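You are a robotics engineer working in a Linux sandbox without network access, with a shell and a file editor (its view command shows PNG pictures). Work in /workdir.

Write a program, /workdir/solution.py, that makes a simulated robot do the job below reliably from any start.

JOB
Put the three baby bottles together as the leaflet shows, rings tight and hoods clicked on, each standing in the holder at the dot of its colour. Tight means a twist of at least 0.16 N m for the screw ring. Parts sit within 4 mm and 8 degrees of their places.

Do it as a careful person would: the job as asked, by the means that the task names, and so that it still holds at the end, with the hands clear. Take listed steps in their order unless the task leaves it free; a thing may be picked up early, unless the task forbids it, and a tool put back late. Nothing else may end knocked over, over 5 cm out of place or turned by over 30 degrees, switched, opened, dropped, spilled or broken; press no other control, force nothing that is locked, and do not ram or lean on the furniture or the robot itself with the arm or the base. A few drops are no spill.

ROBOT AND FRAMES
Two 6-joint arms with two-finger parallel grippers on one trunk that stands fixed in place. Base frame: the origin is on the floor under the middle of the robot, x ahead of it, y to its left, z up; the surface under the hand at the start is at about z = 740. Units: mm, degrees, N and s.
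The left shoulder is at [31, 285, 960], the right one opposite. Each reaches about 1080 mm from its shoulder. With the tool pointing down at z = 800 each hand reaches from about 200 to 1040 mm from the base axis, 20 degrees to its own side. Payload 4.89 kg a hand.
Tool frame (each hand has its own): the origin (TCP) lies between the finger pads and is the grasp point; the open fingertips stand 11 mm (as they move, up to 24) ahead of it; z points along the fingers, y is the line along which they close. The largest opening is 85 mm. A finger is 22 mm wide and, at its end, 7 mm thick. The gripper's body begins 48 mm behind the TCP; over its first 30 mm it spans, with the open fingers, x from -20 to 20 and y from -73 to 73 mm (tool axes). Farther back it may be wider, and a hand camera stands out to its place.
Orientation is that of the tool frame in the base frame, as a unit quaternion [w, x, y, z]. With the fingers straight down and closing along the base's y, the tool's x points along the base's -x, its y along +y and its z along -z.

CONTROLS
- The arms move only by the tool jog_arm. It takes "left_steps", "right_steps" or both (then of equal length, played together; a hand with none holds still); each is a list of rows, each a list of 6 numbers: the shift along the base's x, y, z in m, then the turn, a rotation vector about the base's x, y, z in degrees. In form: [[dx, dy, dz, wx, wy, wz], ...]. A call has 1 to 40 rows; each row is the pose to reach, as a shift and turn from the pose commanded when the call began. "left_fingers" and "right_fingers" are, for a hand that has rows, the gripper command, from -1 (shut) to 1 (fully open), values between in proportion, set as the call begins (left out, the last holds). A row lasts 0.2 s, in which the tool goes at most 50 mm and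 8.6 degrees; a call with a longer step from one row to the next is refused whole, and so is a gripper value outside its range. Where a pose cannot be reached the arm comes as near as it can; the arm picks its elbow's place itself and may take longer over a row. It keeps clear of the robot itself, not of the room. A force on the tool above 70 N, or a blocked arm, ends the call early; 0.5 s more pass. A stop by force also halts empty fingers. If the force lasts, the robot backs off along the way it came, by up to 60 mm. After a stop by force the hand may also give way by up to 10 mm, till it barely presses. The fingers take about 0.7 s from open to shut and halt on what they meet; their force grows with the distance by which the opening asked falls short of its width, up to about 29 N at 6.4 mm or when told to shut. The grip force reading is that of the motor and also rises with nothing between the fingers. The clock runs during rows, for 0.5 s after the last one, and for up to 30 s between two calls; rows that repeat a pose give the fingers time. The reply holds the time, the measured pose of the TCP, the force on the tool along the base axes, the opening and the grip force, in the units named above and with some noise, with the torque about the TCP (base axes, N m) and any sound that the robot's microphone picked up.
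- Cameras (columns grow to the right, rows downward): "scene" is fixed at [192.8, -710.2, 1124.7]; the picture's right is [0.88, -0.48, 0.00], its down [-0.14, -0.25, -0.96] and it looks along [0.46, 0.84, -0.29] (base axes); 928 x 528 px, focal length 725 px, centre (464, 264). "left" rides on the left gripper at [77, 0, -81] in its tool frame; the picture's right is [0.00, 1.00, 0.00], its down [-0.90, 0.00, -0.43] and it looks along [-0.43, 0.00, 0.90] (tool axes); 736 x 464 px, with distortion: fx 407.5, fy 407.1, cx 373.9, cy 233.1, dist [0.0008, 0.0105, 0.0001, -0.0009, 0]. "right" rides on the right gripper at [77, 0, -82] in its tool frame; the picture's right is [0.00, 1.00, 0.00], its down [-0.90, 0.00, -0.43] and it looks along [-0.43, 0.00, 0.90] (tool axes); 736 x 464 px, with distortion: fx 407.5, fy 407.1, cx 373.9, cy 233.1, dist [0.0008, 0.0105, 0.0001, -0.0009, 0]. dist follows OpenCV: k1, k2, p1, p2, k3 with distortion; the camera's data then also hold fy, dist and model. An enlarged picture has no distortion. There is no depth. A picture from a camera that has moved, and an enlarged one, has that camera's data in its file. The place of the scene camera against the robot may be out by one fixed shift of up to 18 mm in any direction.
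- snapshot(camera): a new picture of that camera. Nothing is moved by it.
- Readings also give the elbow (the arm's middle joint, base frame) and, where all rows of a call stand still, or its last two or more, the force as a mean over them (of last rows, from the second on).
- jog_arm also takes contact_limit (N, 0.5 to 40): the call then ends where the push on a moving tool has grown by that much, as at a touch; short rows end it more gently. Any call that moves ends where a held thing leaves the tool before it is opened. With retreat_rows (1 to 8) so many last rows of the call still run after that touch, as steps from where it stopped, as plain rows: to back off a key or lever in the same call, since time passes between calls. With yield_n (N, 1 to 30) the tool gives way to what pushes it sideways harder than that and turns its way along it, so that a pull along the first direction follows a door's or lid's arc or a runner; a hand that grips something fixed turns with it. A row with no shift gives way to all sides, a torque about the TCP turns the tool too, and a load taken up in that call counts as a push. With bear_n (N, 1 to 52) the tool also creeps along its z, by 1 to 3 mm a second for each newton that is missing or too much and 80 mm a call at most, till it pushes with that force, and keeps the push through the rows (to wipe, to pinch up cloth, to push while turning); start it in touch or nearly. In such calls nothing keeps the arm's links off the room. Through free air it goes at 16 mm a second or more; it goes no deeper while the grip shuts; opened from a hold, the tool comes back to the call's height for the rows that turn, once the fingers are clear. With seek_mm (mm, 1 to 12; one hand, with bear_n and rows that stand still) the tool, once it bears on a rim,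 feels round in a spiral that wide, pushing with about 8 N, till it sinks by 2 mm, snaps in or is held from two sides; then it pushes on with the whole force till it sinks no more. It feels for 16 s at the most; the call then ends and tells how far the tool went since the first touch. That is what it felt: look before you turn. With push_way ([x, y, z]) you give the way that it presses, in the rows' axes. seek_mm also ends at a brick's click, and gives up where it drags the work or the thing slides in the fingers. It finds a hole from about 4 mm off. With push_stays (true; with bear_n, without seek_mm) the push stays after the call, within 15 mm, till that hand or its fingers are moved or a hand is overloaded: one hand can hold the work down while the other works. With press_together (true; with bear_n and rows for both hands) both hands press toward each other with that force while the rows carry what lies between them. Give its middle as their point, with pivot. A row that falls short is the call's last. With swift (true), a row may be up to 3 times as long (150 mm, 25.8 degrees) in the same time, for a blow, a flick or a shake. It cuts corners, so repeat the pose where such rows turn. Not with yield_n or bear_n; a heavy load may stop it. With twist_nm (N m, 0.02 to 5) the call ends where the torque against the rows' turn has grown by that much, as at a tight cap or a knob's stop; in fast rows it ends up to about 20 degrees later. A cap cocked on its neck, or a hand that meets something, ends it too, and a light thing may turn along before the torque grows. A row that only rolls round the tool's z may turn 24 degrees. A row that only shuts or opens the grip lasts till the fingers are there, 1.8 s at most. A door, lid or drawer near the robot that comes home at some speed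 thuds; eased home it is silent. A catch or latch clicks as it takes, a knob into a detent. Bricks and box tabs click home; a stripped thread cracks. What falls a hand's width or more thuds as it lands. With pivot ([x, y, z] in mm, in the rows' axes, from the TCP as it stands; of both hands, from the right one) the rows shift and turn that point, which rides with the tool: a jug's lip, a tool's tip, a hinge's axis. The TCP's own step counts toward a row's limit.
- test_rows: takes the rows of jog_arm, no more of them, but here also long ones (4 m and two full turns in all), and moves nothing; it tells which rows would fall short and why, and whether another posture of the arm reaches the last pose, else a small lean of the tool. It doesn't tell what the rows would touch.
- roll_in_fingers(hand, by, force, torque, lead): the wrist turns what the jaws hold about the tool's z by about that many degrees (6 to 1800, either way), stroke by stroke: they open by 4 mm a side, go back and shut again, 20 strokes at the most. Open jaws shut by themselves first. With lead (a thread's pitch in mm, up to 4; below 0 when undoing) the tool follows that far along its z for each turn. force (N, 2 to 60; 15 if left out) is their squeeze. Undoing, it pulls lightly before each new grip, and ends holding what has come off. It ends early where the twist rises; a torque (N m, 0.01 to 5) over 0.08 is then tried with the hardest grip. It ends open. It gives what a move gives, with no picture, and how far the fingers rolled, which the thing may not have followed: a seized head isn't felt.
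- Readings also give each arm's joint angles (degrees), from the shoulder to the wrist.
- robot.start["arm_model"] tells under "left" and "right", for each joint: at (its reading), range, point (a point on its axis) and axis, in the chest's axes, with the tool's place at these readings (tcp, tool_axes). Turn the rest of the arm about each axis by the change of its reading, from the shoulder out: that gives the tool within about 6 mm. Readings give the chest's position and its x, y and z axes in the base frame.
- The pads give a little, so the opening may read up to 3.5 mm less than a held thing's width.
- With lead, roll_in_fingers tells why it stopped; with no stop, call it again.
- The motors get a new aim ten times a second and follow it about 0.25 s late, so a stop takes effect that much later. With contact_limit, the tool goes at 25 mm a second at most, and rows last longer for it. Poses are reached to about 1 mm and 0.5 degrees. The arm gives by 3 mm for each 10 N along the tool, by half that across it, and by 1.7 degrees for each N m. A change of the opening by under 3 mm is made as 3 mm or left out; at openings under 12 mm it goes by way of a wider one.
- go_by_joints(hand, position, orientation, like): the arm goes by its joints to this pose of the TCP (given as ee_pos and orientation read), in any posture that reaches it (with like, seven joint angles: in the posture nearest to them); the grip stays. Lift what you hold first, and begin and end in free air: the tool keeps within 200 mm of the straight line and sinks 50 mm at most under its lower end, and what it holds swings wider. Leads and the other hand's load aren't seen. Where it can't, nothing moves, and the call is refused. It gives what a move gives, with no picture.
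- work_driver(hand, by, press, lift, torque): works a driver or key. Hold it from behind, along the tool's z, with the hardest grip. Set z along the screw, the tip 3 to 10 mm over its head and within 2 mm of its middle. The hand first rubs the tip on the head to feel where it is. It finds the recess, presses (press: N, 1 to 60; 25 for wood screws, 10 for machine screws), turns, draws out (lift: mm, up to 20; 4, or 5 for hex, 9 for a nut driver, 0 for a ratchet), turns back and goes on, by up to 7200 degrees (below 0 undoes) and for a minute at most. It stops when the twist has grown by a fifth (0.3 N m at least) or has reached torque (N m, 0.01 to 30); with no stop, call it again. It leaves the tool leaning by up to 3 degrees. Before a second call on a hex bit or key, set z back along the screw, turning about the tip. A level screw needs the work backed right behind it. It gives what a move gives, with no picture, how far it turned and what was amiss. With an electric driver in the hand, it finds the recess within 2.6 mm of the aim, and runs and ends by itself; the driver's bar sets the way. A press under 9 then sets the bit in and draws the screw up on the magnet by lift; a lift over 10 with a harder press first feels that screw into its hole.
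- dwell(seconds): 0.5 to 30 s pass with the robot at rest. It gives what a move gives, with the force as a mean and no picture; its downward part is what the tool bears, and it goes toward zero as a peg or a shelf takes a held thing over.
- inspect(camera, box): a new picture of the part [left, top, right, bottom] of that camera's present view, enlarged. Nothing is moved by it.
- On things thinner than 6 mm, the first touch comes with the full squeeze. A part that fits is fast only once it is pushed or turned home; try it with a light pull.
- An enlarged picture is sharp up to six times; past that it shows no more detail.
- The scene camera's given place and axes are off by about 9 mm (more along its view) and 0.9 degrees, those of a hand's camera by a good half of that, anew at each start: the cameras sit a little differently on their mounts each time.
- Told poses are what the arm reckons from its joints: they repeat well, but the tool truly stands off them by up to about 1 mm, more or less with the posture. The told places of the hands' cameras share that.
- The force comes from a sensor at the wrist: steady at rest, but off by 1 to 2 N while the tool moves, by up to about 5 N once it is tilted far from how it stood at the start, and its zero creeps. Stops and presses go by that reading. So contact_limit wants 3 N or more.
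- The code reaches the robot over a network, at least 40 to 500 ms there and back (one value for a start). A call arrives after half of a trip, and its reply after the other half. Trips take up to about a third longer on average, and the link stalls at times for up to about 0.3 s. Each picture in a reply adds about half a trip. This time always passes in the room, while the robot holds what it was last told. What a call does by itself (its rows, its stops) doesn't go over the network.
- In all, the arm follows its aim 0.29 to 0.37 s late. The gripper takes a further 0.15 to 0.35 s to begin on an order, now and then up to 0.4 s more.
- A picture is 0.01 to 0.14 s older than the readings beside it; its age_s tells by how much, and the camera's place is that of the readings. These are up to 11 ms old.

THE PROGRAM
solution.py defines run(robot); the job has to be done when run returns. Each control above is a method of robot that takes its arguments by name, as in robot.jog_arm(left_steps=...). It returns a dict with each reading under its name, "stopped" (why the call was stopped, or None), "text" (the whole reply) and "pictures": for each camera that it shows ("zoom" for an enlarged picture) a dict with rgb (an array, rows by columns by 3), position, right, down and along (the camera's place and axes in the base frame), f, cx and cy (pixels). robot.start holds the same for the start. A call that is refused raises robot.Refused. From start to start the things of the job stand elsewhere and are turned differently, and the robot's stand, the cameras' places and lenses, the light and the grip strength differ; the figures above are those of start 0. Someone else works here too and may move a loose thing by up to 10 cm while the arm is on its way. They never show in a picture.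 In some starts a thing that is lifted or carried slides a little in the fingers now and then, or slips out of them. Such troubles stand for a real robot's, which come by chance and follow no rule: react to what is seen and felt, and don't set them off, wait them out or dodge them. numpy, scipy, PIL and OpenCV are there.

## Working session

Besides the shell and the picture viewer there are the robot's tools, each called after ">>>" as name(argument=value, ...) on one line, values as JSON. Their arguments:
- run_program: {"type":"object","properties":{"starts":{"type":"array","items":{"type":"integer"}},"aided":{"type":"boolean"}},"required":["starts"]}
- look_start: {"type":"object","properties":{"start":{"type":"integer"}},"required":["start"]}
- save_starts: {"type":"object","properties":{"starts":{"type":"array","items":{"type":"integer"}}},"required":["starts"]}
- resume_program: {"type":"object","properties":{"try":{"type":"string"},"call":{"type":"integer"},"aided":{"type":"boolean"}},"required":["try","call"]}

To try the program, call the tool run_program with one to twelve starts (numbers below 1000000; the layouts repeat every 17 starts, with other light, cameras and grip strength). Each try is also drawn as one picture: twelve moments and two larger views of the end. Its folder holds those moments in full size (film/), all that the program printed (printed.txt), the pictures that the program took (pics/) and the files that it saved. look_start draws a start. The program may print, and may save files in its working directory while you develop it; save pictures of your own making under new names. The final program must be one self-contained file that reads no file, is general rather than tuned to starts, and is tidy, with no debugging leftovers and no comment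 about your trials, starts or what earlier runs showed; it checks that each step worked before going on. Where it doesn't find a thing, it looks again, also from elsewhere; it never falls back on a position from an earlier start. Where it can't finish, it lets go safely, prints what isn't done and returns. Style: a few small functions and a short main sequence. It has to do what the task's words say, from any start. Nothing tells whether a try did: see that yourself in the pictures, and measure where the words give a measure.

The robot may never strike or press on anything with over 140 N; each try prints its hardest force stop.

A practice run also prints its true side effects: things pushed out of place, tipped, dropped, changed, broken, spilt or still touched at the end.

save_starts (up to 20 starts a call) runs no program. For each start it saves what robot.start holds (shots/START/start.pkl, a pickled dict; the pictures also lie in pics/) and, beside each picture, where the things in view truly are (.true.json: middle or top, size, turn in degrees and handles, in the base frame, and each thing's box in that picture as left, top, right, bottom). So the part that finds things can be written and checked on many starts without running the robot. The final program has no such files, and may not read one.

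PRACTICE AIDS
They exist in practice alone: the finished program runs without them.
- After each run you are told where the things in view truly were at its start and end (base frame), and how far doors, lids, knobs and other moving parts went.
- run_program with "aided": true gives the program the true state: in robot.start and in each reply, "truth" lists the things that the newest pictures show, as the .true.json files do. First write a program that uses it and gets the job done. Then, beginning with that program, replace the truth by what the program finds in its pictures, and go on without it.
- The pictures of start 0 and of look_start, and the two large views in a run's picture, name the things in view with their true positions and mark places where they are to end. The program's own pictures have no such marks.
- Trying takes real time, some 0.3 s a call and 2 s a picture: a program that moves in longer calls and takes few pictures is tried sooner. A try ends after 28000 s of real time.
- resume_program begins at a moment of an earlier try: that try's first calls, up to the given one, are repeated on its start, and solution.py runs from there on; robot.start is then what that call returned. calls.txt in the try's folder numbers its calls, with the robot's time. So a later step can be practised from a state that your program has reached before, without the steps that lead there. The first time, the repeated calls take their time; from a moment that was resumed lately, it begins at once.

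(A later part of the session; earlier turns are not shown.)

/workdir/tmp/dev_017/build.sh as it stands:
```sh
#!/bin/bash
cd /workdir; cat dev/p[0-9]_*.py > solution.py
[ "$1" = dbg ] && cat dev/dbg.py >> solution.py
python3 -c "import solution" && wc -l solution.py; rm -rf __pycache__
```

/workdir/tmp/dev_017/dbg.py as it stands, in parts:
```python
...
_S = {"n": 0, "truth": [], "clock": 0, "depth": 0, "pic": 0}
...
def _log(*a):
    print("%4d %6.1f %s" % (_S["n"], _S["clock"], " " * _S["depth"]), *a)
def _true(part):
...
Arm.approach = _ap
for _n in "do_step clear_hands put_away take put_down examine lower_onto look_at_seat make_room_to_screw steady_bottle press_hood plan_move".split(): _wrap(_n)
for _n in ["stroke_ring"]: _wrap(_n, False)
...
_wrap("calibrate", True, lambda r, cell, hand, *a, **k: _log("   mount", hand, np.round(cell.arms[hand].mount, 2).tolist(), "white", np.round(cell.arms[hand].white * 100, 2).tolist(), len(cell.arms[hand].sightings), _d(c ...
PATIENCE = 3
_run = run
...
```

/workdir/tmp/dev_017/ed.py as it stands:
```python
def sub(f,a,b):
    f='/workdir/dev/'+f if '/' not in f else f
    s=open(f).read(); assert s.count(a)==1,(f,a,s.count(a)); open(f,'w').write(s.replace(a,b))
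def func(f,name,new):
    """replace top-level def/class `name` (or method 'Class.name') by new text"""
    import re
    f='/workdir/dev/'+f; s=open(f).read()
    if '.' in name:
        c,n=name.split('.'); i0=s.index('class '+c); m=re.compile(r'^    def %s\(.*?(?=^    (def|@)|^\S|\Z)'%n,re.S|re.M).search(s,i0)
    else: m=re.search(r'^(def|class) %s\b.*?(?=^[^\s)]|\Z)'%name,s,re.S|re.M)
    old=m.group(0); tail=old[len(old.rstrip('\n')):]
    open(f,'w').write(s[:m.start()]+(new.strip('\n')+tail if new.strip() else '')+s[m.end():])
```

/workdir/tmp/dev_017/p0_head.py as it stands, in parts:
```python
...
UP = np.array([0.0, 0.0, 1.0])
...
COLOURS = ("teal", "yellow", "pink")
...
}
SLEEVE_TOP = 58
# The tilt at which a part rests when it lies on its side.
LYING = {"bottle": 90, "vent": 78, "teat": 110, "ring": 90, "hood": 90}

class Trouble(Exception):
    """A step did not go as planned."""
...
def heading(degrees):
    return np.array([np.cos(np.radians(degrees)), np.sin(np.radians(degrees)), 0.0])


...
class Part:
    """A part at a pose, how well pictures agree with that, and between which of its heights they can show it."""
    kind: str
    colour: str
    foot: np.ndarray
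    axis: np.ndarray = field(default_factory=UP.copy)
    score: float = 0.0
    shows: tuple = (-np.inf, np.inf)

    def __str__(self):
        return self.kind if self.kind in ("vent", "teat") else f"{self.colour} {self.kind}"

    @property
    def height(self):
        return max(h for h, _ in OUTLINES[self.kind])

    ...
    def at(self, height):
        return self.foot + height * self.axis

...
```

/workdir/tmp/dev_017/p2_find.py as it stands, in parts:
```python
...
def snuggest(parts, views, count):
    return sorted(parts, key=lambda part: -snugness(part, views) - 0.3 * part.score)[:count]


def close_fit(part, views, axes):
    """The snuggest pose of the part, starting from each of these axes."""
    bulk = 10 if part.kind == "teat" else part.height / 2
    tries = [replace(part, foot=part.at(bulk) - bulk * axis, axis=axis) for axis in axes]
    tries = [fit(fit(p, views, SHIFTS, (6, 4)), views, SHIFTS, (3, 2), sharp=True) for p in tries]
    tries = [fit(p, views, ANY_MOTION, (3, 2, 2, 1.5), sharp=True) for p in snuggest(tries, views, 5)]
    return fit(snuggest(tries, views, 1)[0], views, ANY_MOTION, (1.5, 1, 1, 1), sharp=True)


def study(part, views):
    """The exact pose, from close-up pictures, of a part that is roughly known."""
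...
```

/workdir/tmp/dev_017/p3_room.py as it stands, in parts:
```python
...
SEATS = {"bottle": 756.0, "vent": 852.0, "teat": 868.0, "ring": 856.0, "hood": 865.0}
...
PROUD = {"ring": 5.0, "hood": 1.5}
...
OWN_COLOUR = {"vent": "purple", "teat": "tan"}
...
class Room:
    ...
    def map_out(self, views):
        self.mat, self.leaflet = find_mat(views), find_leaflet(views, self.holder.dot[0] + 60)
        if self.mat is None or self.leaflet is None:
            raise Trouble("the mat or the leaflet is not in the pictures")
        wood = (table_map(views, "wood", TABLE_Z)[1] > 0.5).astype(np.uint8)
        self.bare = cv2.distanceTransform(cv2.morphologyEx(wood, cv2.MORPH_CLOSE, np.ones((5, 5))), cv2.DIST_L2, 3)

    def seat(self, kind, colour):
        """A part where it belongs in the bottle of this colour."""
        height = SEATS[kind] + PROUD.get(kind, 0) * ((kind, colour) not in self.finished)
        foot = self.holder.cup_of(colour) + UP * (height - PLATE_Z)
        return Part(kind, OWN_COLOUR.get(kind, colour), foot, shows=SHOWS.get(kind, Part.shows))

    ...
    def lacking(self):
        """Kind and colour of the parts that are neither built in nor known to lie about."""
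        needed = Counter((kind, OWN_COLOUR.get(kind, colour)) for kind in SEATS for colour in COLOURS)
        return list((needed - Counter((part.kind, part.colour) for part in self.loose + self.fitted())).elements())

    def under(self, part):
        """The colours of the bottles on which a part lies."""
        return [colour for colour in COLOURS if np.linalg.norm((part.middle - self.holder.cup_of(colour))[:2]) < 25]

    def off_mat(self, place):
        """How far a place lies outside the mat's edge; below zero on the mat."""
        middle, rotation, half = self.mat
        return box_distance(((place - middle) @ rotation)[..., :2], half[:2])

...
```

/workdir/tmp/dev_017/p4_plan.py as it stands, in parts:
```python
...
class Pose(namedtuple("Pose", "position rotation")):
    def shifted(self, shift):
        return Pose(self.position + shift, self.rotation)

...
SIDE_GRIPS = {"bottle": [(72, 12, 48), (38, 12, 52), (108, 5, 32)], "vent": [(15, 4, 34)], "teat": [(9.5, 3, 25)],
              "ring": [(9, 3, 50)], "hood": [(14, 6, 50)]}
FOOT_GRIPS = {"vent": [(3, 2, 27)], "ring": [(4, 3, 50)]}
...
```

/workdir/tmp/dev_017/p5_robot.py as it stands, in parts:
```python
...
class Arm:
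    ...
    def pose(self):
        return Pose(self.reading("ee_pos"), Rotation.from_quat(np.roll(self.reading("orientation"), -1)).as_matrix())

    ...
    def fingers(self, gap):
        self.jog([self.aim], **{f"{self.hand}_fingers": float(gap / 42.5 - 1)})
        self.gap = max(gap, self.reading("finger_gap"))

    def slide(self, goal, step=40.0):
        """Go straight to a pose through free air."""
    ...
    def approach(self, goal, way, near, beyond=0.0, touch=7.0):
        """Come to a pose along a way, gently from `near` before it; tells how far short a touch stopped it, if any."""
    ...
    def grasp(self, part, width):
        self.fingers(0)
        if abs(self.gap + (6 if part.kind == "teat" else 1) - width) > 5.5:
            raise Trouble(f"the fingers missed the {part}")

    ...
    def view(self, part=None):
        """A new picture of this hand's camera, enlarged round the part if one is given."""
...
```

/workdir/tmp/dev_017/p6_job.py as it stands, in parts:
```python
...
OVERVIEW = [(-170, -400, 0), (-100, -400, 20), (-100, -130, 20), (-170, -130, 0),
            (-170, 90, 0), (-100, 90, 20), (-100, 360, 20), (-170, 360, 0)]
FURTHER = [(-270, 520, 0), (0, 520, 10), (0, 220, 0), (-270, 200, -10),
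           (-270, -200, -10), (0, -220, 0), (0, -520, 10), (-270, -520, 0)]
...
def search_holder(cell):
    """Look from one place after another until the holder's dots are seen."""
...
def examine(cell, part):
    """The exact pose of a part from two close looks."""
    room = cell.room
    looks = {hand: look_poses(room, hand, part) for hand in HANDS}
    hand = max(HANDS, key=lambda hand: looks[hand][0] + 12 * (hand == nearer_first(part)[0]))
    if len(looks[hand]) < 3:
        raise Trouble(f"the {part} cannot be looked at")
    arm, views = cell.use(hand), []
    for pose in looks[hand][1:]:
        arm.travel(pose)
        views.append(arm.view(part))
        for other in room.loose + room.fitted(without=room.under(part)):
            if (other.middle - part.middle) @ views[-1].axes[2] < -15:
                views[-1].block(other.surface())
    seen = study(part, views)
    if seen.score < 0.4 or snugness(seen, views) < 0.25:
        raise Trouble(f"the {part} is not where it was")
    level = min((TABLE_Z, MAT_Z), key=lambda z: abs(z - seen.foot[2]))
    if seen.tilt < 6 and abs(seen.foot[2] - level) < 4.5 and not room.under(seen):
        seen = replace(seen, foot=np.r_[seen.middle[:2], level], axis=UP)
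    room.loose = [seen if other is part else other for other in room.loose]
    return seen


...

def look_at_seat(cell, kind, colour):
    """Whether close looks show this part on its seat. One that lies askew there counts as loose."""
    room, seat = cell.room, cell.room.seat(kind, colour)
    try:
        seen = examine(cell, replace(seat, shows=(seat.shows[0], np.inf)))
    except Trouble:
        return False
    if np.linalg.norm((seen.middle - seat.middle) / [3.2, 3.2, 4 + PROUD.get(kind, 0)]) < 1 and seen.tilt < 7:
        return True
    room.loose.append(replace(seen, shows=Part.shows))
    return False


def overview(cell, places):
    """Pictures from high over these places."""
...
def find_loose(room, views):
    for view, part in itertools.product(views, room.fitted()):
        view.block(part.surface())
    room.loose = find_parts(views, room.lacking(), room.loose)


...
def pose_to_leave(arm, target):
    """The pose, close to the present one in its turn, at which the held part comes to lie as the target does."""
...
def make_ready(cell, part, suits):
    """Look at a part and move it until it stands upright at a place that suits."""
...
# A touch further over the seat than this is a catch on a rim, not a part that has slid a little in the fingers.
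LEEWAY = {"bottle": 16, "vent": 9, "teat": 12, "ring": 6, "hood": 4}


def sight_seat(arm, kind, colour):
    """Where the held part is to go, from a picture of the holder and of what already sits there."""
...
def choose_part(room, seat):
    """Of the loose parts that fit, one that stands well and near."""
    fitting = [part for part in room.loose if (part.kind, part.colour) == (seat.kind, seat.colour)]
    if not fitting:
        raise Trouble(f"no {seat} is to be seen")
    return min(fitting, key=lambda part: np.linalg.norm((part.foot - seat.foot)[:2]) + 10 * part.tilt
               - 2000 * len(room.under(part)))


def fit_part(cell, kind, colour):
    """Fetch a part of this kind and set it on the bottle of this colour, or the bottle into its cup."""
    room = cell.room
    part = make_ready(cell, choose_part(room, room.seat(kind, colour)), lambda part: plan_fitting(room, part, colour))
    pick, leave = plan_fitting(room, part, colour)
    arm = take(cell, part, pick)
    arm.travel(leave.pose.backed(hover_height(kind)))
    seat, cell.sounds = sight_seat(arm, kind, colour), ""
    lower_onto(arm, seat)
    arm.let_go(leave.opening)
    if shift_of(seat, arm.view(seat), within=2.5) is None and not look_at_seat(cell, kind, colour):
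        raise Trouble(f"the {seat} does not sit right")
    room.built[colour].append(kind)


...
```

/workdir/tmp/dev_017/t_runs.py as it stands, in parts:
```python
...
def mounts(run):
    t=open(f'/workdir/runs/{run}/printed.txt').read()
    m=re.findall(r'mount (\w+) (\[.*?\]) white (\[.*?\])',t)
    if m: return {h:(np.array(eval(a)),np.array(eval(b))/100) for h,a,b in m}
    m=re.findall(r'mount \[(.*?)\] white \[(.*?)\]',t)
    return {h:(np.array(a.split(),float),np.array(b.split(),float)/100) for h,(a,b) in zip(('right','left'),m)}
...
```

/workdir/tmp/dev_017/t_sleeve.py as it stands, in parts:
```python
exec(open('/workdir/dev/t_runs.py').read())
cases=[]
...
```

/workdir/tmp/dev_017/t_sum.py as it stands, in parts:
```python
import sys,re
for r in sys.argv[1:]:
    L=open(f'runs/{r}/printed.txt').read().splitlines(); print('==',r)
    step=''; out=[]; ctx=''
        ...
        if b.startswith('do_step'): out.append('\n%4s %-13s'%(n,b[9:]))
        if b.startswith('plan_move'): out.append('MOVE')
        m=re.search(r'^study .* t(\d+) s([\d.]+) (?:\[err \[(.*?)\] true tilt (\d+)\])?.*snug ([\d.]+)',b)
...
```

>>> resume_program(try="017_start104", call=409, aided=true)

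```text
start 104: the program ran to its end; ended at 806 s after 56 calls; force stops 0; side effects: baby teat1 is still touched; picture: runs/018_start104/film.png
truly, at the start (base frame, mm): bottle holder middle [626.0, 140.0, 767.0], turned -90.0 degrees; baby bottle middle [781.0, -28.0, 805.0], turned -132.0 degrees; vent insert middle [479.0, 434.0, 755.0], turned 115.0 degrees; bottle teat middle [484.0, -208.0, 764.0], turned -55.0 degrees; baby bottle middle [728.0, 487.0, 805.0], turned 98.0 degrees; vent insert middle [527.0, 119.0, 760.0], turned 38.0 degrees; bottle teat middle [537.0, -47.0, 768.0], turned -25.0 degrees; baby bottle middle [779.0, -117.0, 805.0], turned 151.0 degrees; vent insert middle [518.0, 277.0, 760.0], turned -128.0 degrees; bottle teat middle [554.0, -225.0, 763.0], turned 18.0 degrees; screw ring middle [683.0, 326.0, 759.0], turned 144.0 degrees; bottle hood middle [694.0, -81.0, 772.0], turned 105.0 degrees; screw ring middle [620.0, -166.0, 759.0], turned 163.0 degrees; bottle hood middle [772.0, 317.0, 772.0], turned -172.0 degrees; screw ring middle [617.0, 427.0, 759.0], turned -113.0 degrees; bottle hood middle [736.0, 224.0, 772.0], turned -4.0 degrees
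truly, at the end (base frame, mm): bottle holder middle [627.0, 141.0, 767.0], turned -90.0 degrees; baby bottle middle [636.0, 227.0, 811.0], turned -103.0 degrees; vent insert middle [636.0, 55.0, 862.0], turned 98.0 degrees; bottle teat middle [484.0, -208.0, 764.0], turned -55.0 degrees; baby bottle middle [635.0, 141.0, 811.0], turned 82.0 degrees; vent insert middle [637.0, 227.0, 862.0], turned 56.0 degrees; bottle teat middle [637.0, 228.0, 886.0], turned 14.0 degrees; baby bottle middle [635.0, 55.0, 811.0], turned 135.0 degrees; vent insert middle [635.0, 141.0, 862.0], turned -128.0 degrees; bottle teat middle [554.0, -225.0, 763.0], turned 18.0 degrees; screw ring middle [683.0, 326.0, 759.0], turned 144.0 degrees; bottle hood middle [694.0, -81.0, 772.0], turned 105.0 degrees; screw ring middle [620.0, -166.0, 759.0], turned 163.0 degrees; bottle hood middle [772.0, 317.0, 772.0], turned -172.0 degrees; screw ring middle [617.0, 427.0, 759.0], turned -113.0 degrees; bottle hood middle [736.0, 224.0, 772.0], turned -4.0 degrees
6.0], 0)]

{'gap': 24}  [637.9, 227.8, 896.6] F [0.9, -0.4, 0.5] gap 24.5 1.1 []
    [('bottle teat', [637.0, 228.0, 886.0], 0)]
{'contact_limit': 3.5} stopped in row 4 (left hand): the force on the tool changed by as much [638.0, 227.7, 896.2] F [1.2, -0.3, 1.1] gap 24.5 0.9 []
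    [('bottle teat', [637.0, 228.0, 886.0], 0)]
{'gap': 43}  [638.0, 227.6, 896.3] F [1.1, -0.5, 0.4] gap 43.2 0.0 []
    [('bottle teat', [637.0, 226.0, 886.0], 0)]
{}  [638.0, 227.5, 898.3] F [0.7, -0.9, 0.1] gap 43.2 0.0 []
{'gap': 0}  [638.0, 227.5, 898.2] F [0.6, -0.9, 0.0] gap 24.7 36.2 []
{}  [637.9, 227.5, 909.7] F [1.2, -0.8, 0.1] gap 25.2 35.9 []
{'contact_limit': 4.5} stopped in row 14 (left hand): the force on the tool changed by as muc [638.0, 227.7, 898.3] F [1.2, -0.5, 0.8] gap 25.2 35.6 []
    [('bottle teat', [637.0, 228.0, 886.0], 0)]

{'gap': 26}  [638.0, 227.6, 898.3] F [1.2, -0.6, 0.2] gap 25.9 0.0 []
    [('bottle teat', [637.0, 228.0, 886.0], 0)]
{'contact_limit': 3.5} stopped in row 7 (left hand): the force on the tool changed by as much [637.9, 227.5, 894.7] F [1.3, -0.4, 0.6] gap 25.9 0.0 []
    [('bottle teat', [637.0, 228.0, 886.0], 0)]
{'gap': 43}  [637.9, 227.5, 894.8] F [1.3, -0.6, 0.3] gap 43.2 0.0 []
    [('bottle teat', [637.0, 228.0, 886.0], 0)]
{}  [637.9, 227.4, 896.8] F [1.0, -0.6, 0.3] gap 43.2 0.1 []
{'gap': 0}  [637.8, 227.4, 896.7] F [0.9, -0.7, 0.4] gap 24.7 36.0 []
{}  [637.8, 227.5, 908.5] F [0.8, -0.7, -0.2] gap 25.2 36.1 []
{'contact_limit': 4.5} stopped in row 14 (left hand): the force on the tool changed by as muc [638.1, 227.4, 896.5] F [1.2, -0.2, 1.8] gap 25.2 35.7 []
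    [('bottle teat', [637.0, 227.0, 886.0], 0)]

{'gap': 25}  [638.0, 227.5, 896.4] F [0.8, -0.6, 0.4] gap 25.2 0.1 []
    [('bottle teat', [637.0, 227.0, 886.0], 0)]
{'contact_limit': 3.5} stopped in row 4 (left hand): the force on the tool changed by as much [637.9, 227.4, 895.9] F [0.8, -0.7, 0.8] gap 25.2 0.6 []
    [('bottle teat', [637.0, 227.0, 886.0], 0)]
{'gap': 43}  [638.0, 227.4, 896.1] F [0.7, -0.6, 0.6] gap 43.2 0.1 []
    [('bottle teat', [637.0, 227.0, 886.0], 0)]
{}  [638.1, 227.4, 898.1] F [0.8, -0.5, 0.4] gap 43.2 0.0 []
{'gap': 0}  [638.1, 227.4, 898.1] F [0.9, -0.7, 0.5] gap 25.2 35.8 []
{}  [637.6, 228.3, 909.8] F [0.8, -0.4, -0.2] gap 25.2 36.3 []
{'contact_limit': 4.5} stopped in row 14 (left hand): the force on the tool changed by as muc [637.9, 227.7, 897.9] F [0.6, -0.5, 1.7] gap 25.2 36.0 []
    [('bottle teat', [637.0, 228.0, 886.0], 1)]
```

```bash
cd /workdir && head -24 runs/018_start104/printed.txt | cut -c1-200
```

```text
[638.2, 227.7, 900.6]
    [('bottle teat', [638.0, 227.0, 891.0], 1)]
{'gap': 24}  [638.2, 227.6, 900.7] F [0.7, -1.1, 0.7] gap 23.5 1.2 []
    [('bottle teat', [638.0, 227.0, 890.0], 3)]
{'contact_limit': 3.5} stopped in row 6 (left hand): the force on the tool changed by as much [638.2, 227.5, 897.4] F [0.9, -0.4, -0.1] gap 24.0 2.2 []
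    [('bottle teat', [638.0, 228.0, 888.0], 0)]
{'gap': 43}  [638.3, 227.5, 897.6] F [1.2, -0.5, 0.1] gap 42.7 0.1 []
    [('bottle teat', [637.0, 227.0, 886.0], 0)]
{}  [638.0, 227.3, 899.7] F [1.1, -0.5, 0.2] gap 42.7 0.1 []
{'gap': 0}  [638.0, 227.3, 899.7] F [1.0, -0.3, 0.3] gap 25.2 35.8 []
{}  [638.1, 227.5, 911.3] F [1.2, -0.2, -0.3] gap 25.2 35.8 []
{'contact_limit': 4.5} stopped in row 14 (left hand): the force on the tool changed by as muc [638.0, 227.4, 899.5] F [0.9, -0.5, 0.8] gap 25.2 36.1 []
    [('bottle teat', [637.0, 228.0, 886.0], 0)]

{'gap': 26}  [638.0, 227.3, 899.5] F [0.9, -0.4, 0.5] gap 26.4 0.1 []
    [('bottle teat', [637.0, 228.0, 886.0], 0)]
{'contact_limit': 3.5} stopped in row 8 (left hand): the force on the tool changed by as much [637.9, 227.3, 894.6] F [0.7, -0.5, 1.8] gap 26.4 0.0 []
    [('bottle teat', [637.0, 228.0, 886.0], 0)]
{'gap': 43}  [638.0, 227.3, 894.7] F [1.1, -0.7, 0.3] gap 43.2 0.0 []
    [('bottle teat', [637.0, 228.0, 886.0], 0)]
{}  [638.0, 227.5, 896.8] F [0.9, -0.7, 0.2] gap 43.2 0.1 []
{'gap': 0}  [637.9, 227.5, 896.7] F [0.9, -0.7, 0.2] gap 24.7 35.4 []
{}  [638.0, 227.4, 908.1] F [1.1, -0.8, -0.3] gap 25.2 35.8 []
{'contact_limit': 4.5} stopped in row 14 (left hand): the force on the tool changed by as muc [637.9, 227.7, 896.6] F [1.1, -0.2, 1.4] gap 25.2 35.8 []
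```

```bash
cd /workdir
python3 - <<'E'
import sys; sys.path.insert(0,'dev')
from ed import *
sub('p5_robot.py','- width) > 5.5:','- width) > 8:')
sub('p4_plan.py','"ring": [(9, 3, 50)], "hood"','"ring": [(8, 3, 50)], "hood"')
func('p2_find.py','close_fit','''
def close_fit(part, views, axes):
    """The snuggest pose of the part, starting from each of these axes."""
    bulk = 10 if part.kind == "teat" else part.height / 2
    tries = [replace(part, foot=part.at(bulk) - bulk * axis, axis=axis, shows=part.shows if axis[2] > 0.8 else WHOLE)
             for axis in axes]
    tries = [fit(fit(p, views, SHIFTS, (6, 4)), views, SHIFTS, (3, 2), sharp=True) for p in tries]
    tries = [fit(p, views, ANY_MOTION, (3, 2, 2, 1.5), sharp=True) for p in snuggest(tries, views, 5)]
    return fit(snuggest(tries, views, 1)[0], views, ANY_MOTION, (1.5, 1, 1, 1), sharp=True)
''')
sub('p0_head.py','SLEEVE_TOP = 58\n','SLEEVE_TOP = 58\nWHOLE = (-np.inf, np.inf)\n')
sub('p0_head.py','shows: tuple = (-np.inf, np.inf)','shows: tuple = WHOLE')
sub('p3_room.py','SHOWS.get(kind, Part.shows)','SHOWS.get(kind, WHOLE)')
sub('p3_room.py','''    def off_mat(''','''    def lying_on(self, colour):
        return [part for part in self.loose if colour in self.under(part)]

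    def off_mat(''')
func('p6_job.py','look_at_seat','''
def look_at_seat(cell, kind, colour):
    """Whether close looks show this part on its seat. One that lies askew there counts as loose."""
    room, seat = cell.room, cell.room.seat(kind, colour)
    try:
        seen = examine(cell, replace(seat, shows=(seat.shows[0], np.inf)))
    except Trouble:
        return False
    if np.linalg.norm((seen.middle - seat.middle) / [5, 5, 3.5 + PROUD.get(kind, 0)]) < 1 and seen.tilt < 7:
        return True
    room.loose.append(replace(seen, shows=WHOLE))
    return False
''')
func('p6_job.py','survey','''
def check_bottle(cell, colour, top_seen):
    """Bring the list of what is built into one bottle up to date: a part may have fallen onto it, or off it."""
    room, kinds = cell.room, cell.room.built[colour]
    for kind in list(SEATS)[len(kinds):][:1]:
        wanted = kind, OWN_COLOUR.get(kind, colour)
        there = [part for part in room.lying_on(colour) if (part.kind, part.colour) == wanted]
        room.loose = [part for part in room.loose if part not in there]
        if wanted in room.lacking() and look_at_seat(cell, kind, colour):
            kinds.append(kind)
            return
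    while kinds and not (top_seen or room.lying_on(colour) or look_at_seat(cell, kinds[-1], colour)):
        room.finished.discard((kinds.pop(), colour))


def survey(cell):
    """Find the holder, what sits in it and all loose parts; for any not seen, look on the bottles and further off."""
    room, views = cell.room, overview(cell, OVERVIEW)
    room.holder = next(filter(None, map(find_holder, views[2:] + views[:2])), None) or search_holder(cell)
    if room.leaflet is None:
        room.map_out(views)
    seen = {colour: kinds and fit(room.seat(kinds[-1], colour), views, SHIFTS, (5, 4, 3)).score > 0.4
            for colour, kinds in room.built.items()}
    room.loose = []
    find_loose(room, views)
    for colour in COLOURS:
        check_bottle(cell, colour, seen[colour])
    if room.lacking():
        find_loose(room, views + overview(cell, FURTHER))
''')
func('p6_job.py','lower_onto','''
def settle_teat(arm, goal):
    """Let the squeezed teat spring back between the fingers and push it down. Over the vent it no longer gives."""
    arm.fingers(EASED["teat"])
    arm.approach(goal, -UP, near=arm.pose.position[2] - goal.position[2], beyond=4, touch=4)
    arm.fingers(0)
    return arm.gap > 22


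def lower_onto(arm, seat):
    """Lower the held part until it rests on its seat; where it catches early, lift it and try to the sides."""
    goal, near = pose_to_leave(arm, seat), 48
    for shift in [0] + [radius * heading(a) for radius in (1.5, 3) for a in range(0, 360, 60)]:
        short = arm.approach(goal.shifted(shift), -UP, near, beyond=4, touch=4.5)
        if short is None:
            raise Trouble(f"the {seat} found nothing to rest on")
        if short < LEEWAY[seat.kind] and (seat.kind != "teat" or settle_teat(arm, goal.shifted(shift))):
            return
        if seat.kind == "hood" and arm.gap < EASED["hood"] - 1:
            arm.fingers(EASED["hood"])
        near = short + 8
        arm.slide(arm.aim.shifted(8 * UP))
    raise Trouble(f"the {seat} would not go onto its seat")
''')
sub('p6_job.py','''"ring": 6, "hood": 4}
''','''"ring": 6, "hood": 4}
# Openings at which the soft parts get their round shape back.
EASED = {"teat": 26.5, "hood": 48.5}
''')
sub('p6_job.py','''[:2]) + 10 * part.tilt
               - 2000 * len(room.under(part)))''','''[:2]) + 10 * part.tilt)''')
sub('p6_job.py','''    room = cell.room
    part = make_ready(cell, choose_part(''','''    room = cell.room
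    for part in room.lying_on(colour):
        make_ready(cell, part, lambda part: not room.under(part))
    part = make_ready(cell, choose_part(''')
sub('p6_job.py','arm.view(seat), within=2.5)','arm.view(seat), within=3)')
s=open('dev/dbg.py').read()
s=s.replace('''    print("%4d %6.1f %s" % (_S["n"], _S["clock"], " " * _S["depth"]), *a)''','''    with open("log.txt", "a") as f: _print("%4d %6.1f %s" % (_S["n"], _S["clock"], " " * _S["depth"]), *a, file=f)
_print = print
def print(*a):
    _log(*a); _print(*[str(x)[:110] if "Traceback" not in str(x) else x for x in a])''')
s=s.replace('lower_onto look_at_seat','lower_onto settle_teat check_bottle look_at_seat').replace('PATIENCE = 3','PATIENCE = 4')
open('dev/dbg.py','w').write(s)
s=open('dev/t_sum.py').read()
s=s.replace("L=open(f'runs/{r}/printed.txt').read()","L=open(f'runs/{r}/log.txt' if os.path.exists(f'runs/{r}/log.txt') else f'runs/{r}/printed.txt').read()").replace("import sys,re","import sys,re,os")
s=s.replace("if b.startswith('plan_move'): out.append('MOVE')","if b.startswith('plan_move') and out[-1]!='MOVE': out.append('MOVE')")
open('dev/t_sum.py','w').write(s)
s=open('dev/t_runs.py').read()
s=s.replace("t=open(f'/workdir/runs/{run}/printed.txt').read()","t=open(f'/workdir/runs/{run}/log.txt' if os.path.exists(f'/workdir/runs/{run}/log.txt') else f'/workdir/runs/{run}/printed.txt').read()")
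open('dev/t_runs.py','w').write(s)
E
cat dev/t_drop.py; sed -n 1,40p dev/t_plan.py
```

```text
__name__='x'
exec(open('/workdir/dev/t_plan.py').read())
rng=np.random.default_rng(int(sys.argv[1]))
for kind,tilt in [('teat',110),('vent',78),('vent',180),('ring',180),('hood',90),('hood',112),('hood',180),('bottle',90),('bottle',180)]:
    if len(sys.argv)>3 and kind+str(tilt) not in sys.argv[3:]: continue
    res=[]
    for k in range(int(sys.argv[2])):
        s=int(rng.choice([0,5,6,13,19,20,24,26,28,29])); room=mkroom(s)
        order=list(SEATS); 
        for kk in order[:order.index(kind)]:
            for c in COLOURS: room.built[c].append(kk)
            room.loose=[p for p in room.loose if p.kind!=kk]
        old=[p for p in room.loose if p.kind==kind][0]; room.loose.remove(old); colour=old.colour if old.colour in COLOURS else 'teal'
        while True:
            spot=room.holder.cup_of(colour)+np.r_[rng.uniform(-190,130),rng.uniform(-300,300),0]; spot[2]=MAT_Z if room.off_mat(spot)<0 else TABLE_Z
            part=resting(old,spot,turn(heading(rng.uniform(0,360)),tilt)@UP); sf=part.surface(); sf=sf+[0,0,1]
            if room.distance(sf).min()>2: break
        near=room.side_room(spot[None],None)[0]-part.size
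        room.loose.append(part); t0=time.process_time(); txt=''
        for k in range(4):
            plan=part.tilt==0 and plan_fitting(room,part,colour)
            if plan: break
            mv=plan_move(room,part,lambda p:plan_fitting(room,p,colour))
            if not mv: txt+='NONE(near %.0f)'%near; break
            txt+='L%d>t%.0f '%(mv[0].grip.lean,mv[2].tilt)
            room.loose.remove(part); part=settled(mv[2]); room.loose.append(part)
        res.append(txt+'%.0fs'%(time.process_time()-t0))
    print(kind,tilt,' | '.join(res),flush=True)
exec(open('/workdir/dev/t_util.py').read())
import pickle
found=pickle.load(open('/workdir/tmp/found.pkl','rb')); rooms=pickle.load(open('/workdir/tmp/room.pkl','rb'))
def mkroom(s):
    r=Room(); r.mat,r.leaflet,b,h=rooms[s]; r.bare=b.astype(np.float32); r.holder=Holder(**h)
    r.loose=[]
    for v in found[s]:
        p=Part(**v)
        if p.tilt<10: p=replace(p,axis=UP.copy(),foot=np.r_[p.middle[:2],min((740.,750.),key=lambda z:abs(z-p.foot[2]))])
        r.loose.append(p)
    return r
def g(x): return '%s lean%d h%g op%d m%.0f tilt%.0f'%(x.hand[0],x.grip.lean,x.grip.height,x.opening,x.merit,angle_between(x.pose.rotation[:,2],-UP)) if x.grip else '%s m%.0f'%(x.hand[0],x.merit)
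if __name__=='__main__':
  for s in map(int,sys.argv[1:]):
    room=mkroom(s); print('== start',s,'holder',room.holder.dot,'%.0f'%room.holder.back,room.holder.order)
    for kind in SEATS:
        for colour in COLOURS:
            t0=time.process_time()
            part=min([p for p in room.loose if (p.kind,p.colour)==(kind,OWN_COLOUR.get(kind,colour))],key=lambda p: p.tilt + np.linalg.norm(p.foot - room.holder.cup_of(colour)) / 10)
            txt='%-13s %s t%2.0f '%(part,part.foot.round(),part.tilt)
            for k in range(4):
                plan=part.tilt==0 and plan_fitting(room,part,colour)
                if plan: txt+=' | fit '+g(plan[0])+' -> m%.0f'%plan[1].merit; break
                mv=plan_move(room,part,lambda p:plan_fitting(room,p,colour))
                if not mv: txt+=' | NO PLAN'; break
                txt+=' | move '+g(mv[0])+' -> %s t%.0f m%.0f'%(mv[2].foot.round(),mv[2].tilt,mv[1].merit)
                room.loose.remove(part); part=settled(mv[2]); room.loose.append(part)
            room.loose.remove(part); room.built[colour].append(kind)
            if kind=='ring':
                pl=list(plan_screwing(room,colour)); pf=[p for p in pl if clearance(room,p[0].hand,way_to(p[0].pose),68)>3]
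                txt+=' | screw %d/%d'%(len(pf),len(pl))+(' best %s'%g(max(pf or pl,key=lambda p:p[0].merit)[0]._replace(grip=None)) if pl else '')
            print(txt,'%.1fs'%(time.process_time()-t0))
```

```bash
cd /workdir && python3 - <<'E'
import sys; sys.path.insert(0,'dev')
from ed import *
sub('p6_job.py','for shift in [0] + [radius','for shift in [0, 0] + [radius')
E
dev/build.sh dbg; nproc; (for s in 1 2 3; do timeout 1700 python3 dev/t_drop.py $s 10 > tmp/drop_$s.txt 2>&1 & done)
```

```text
1691 solution.py
2
```

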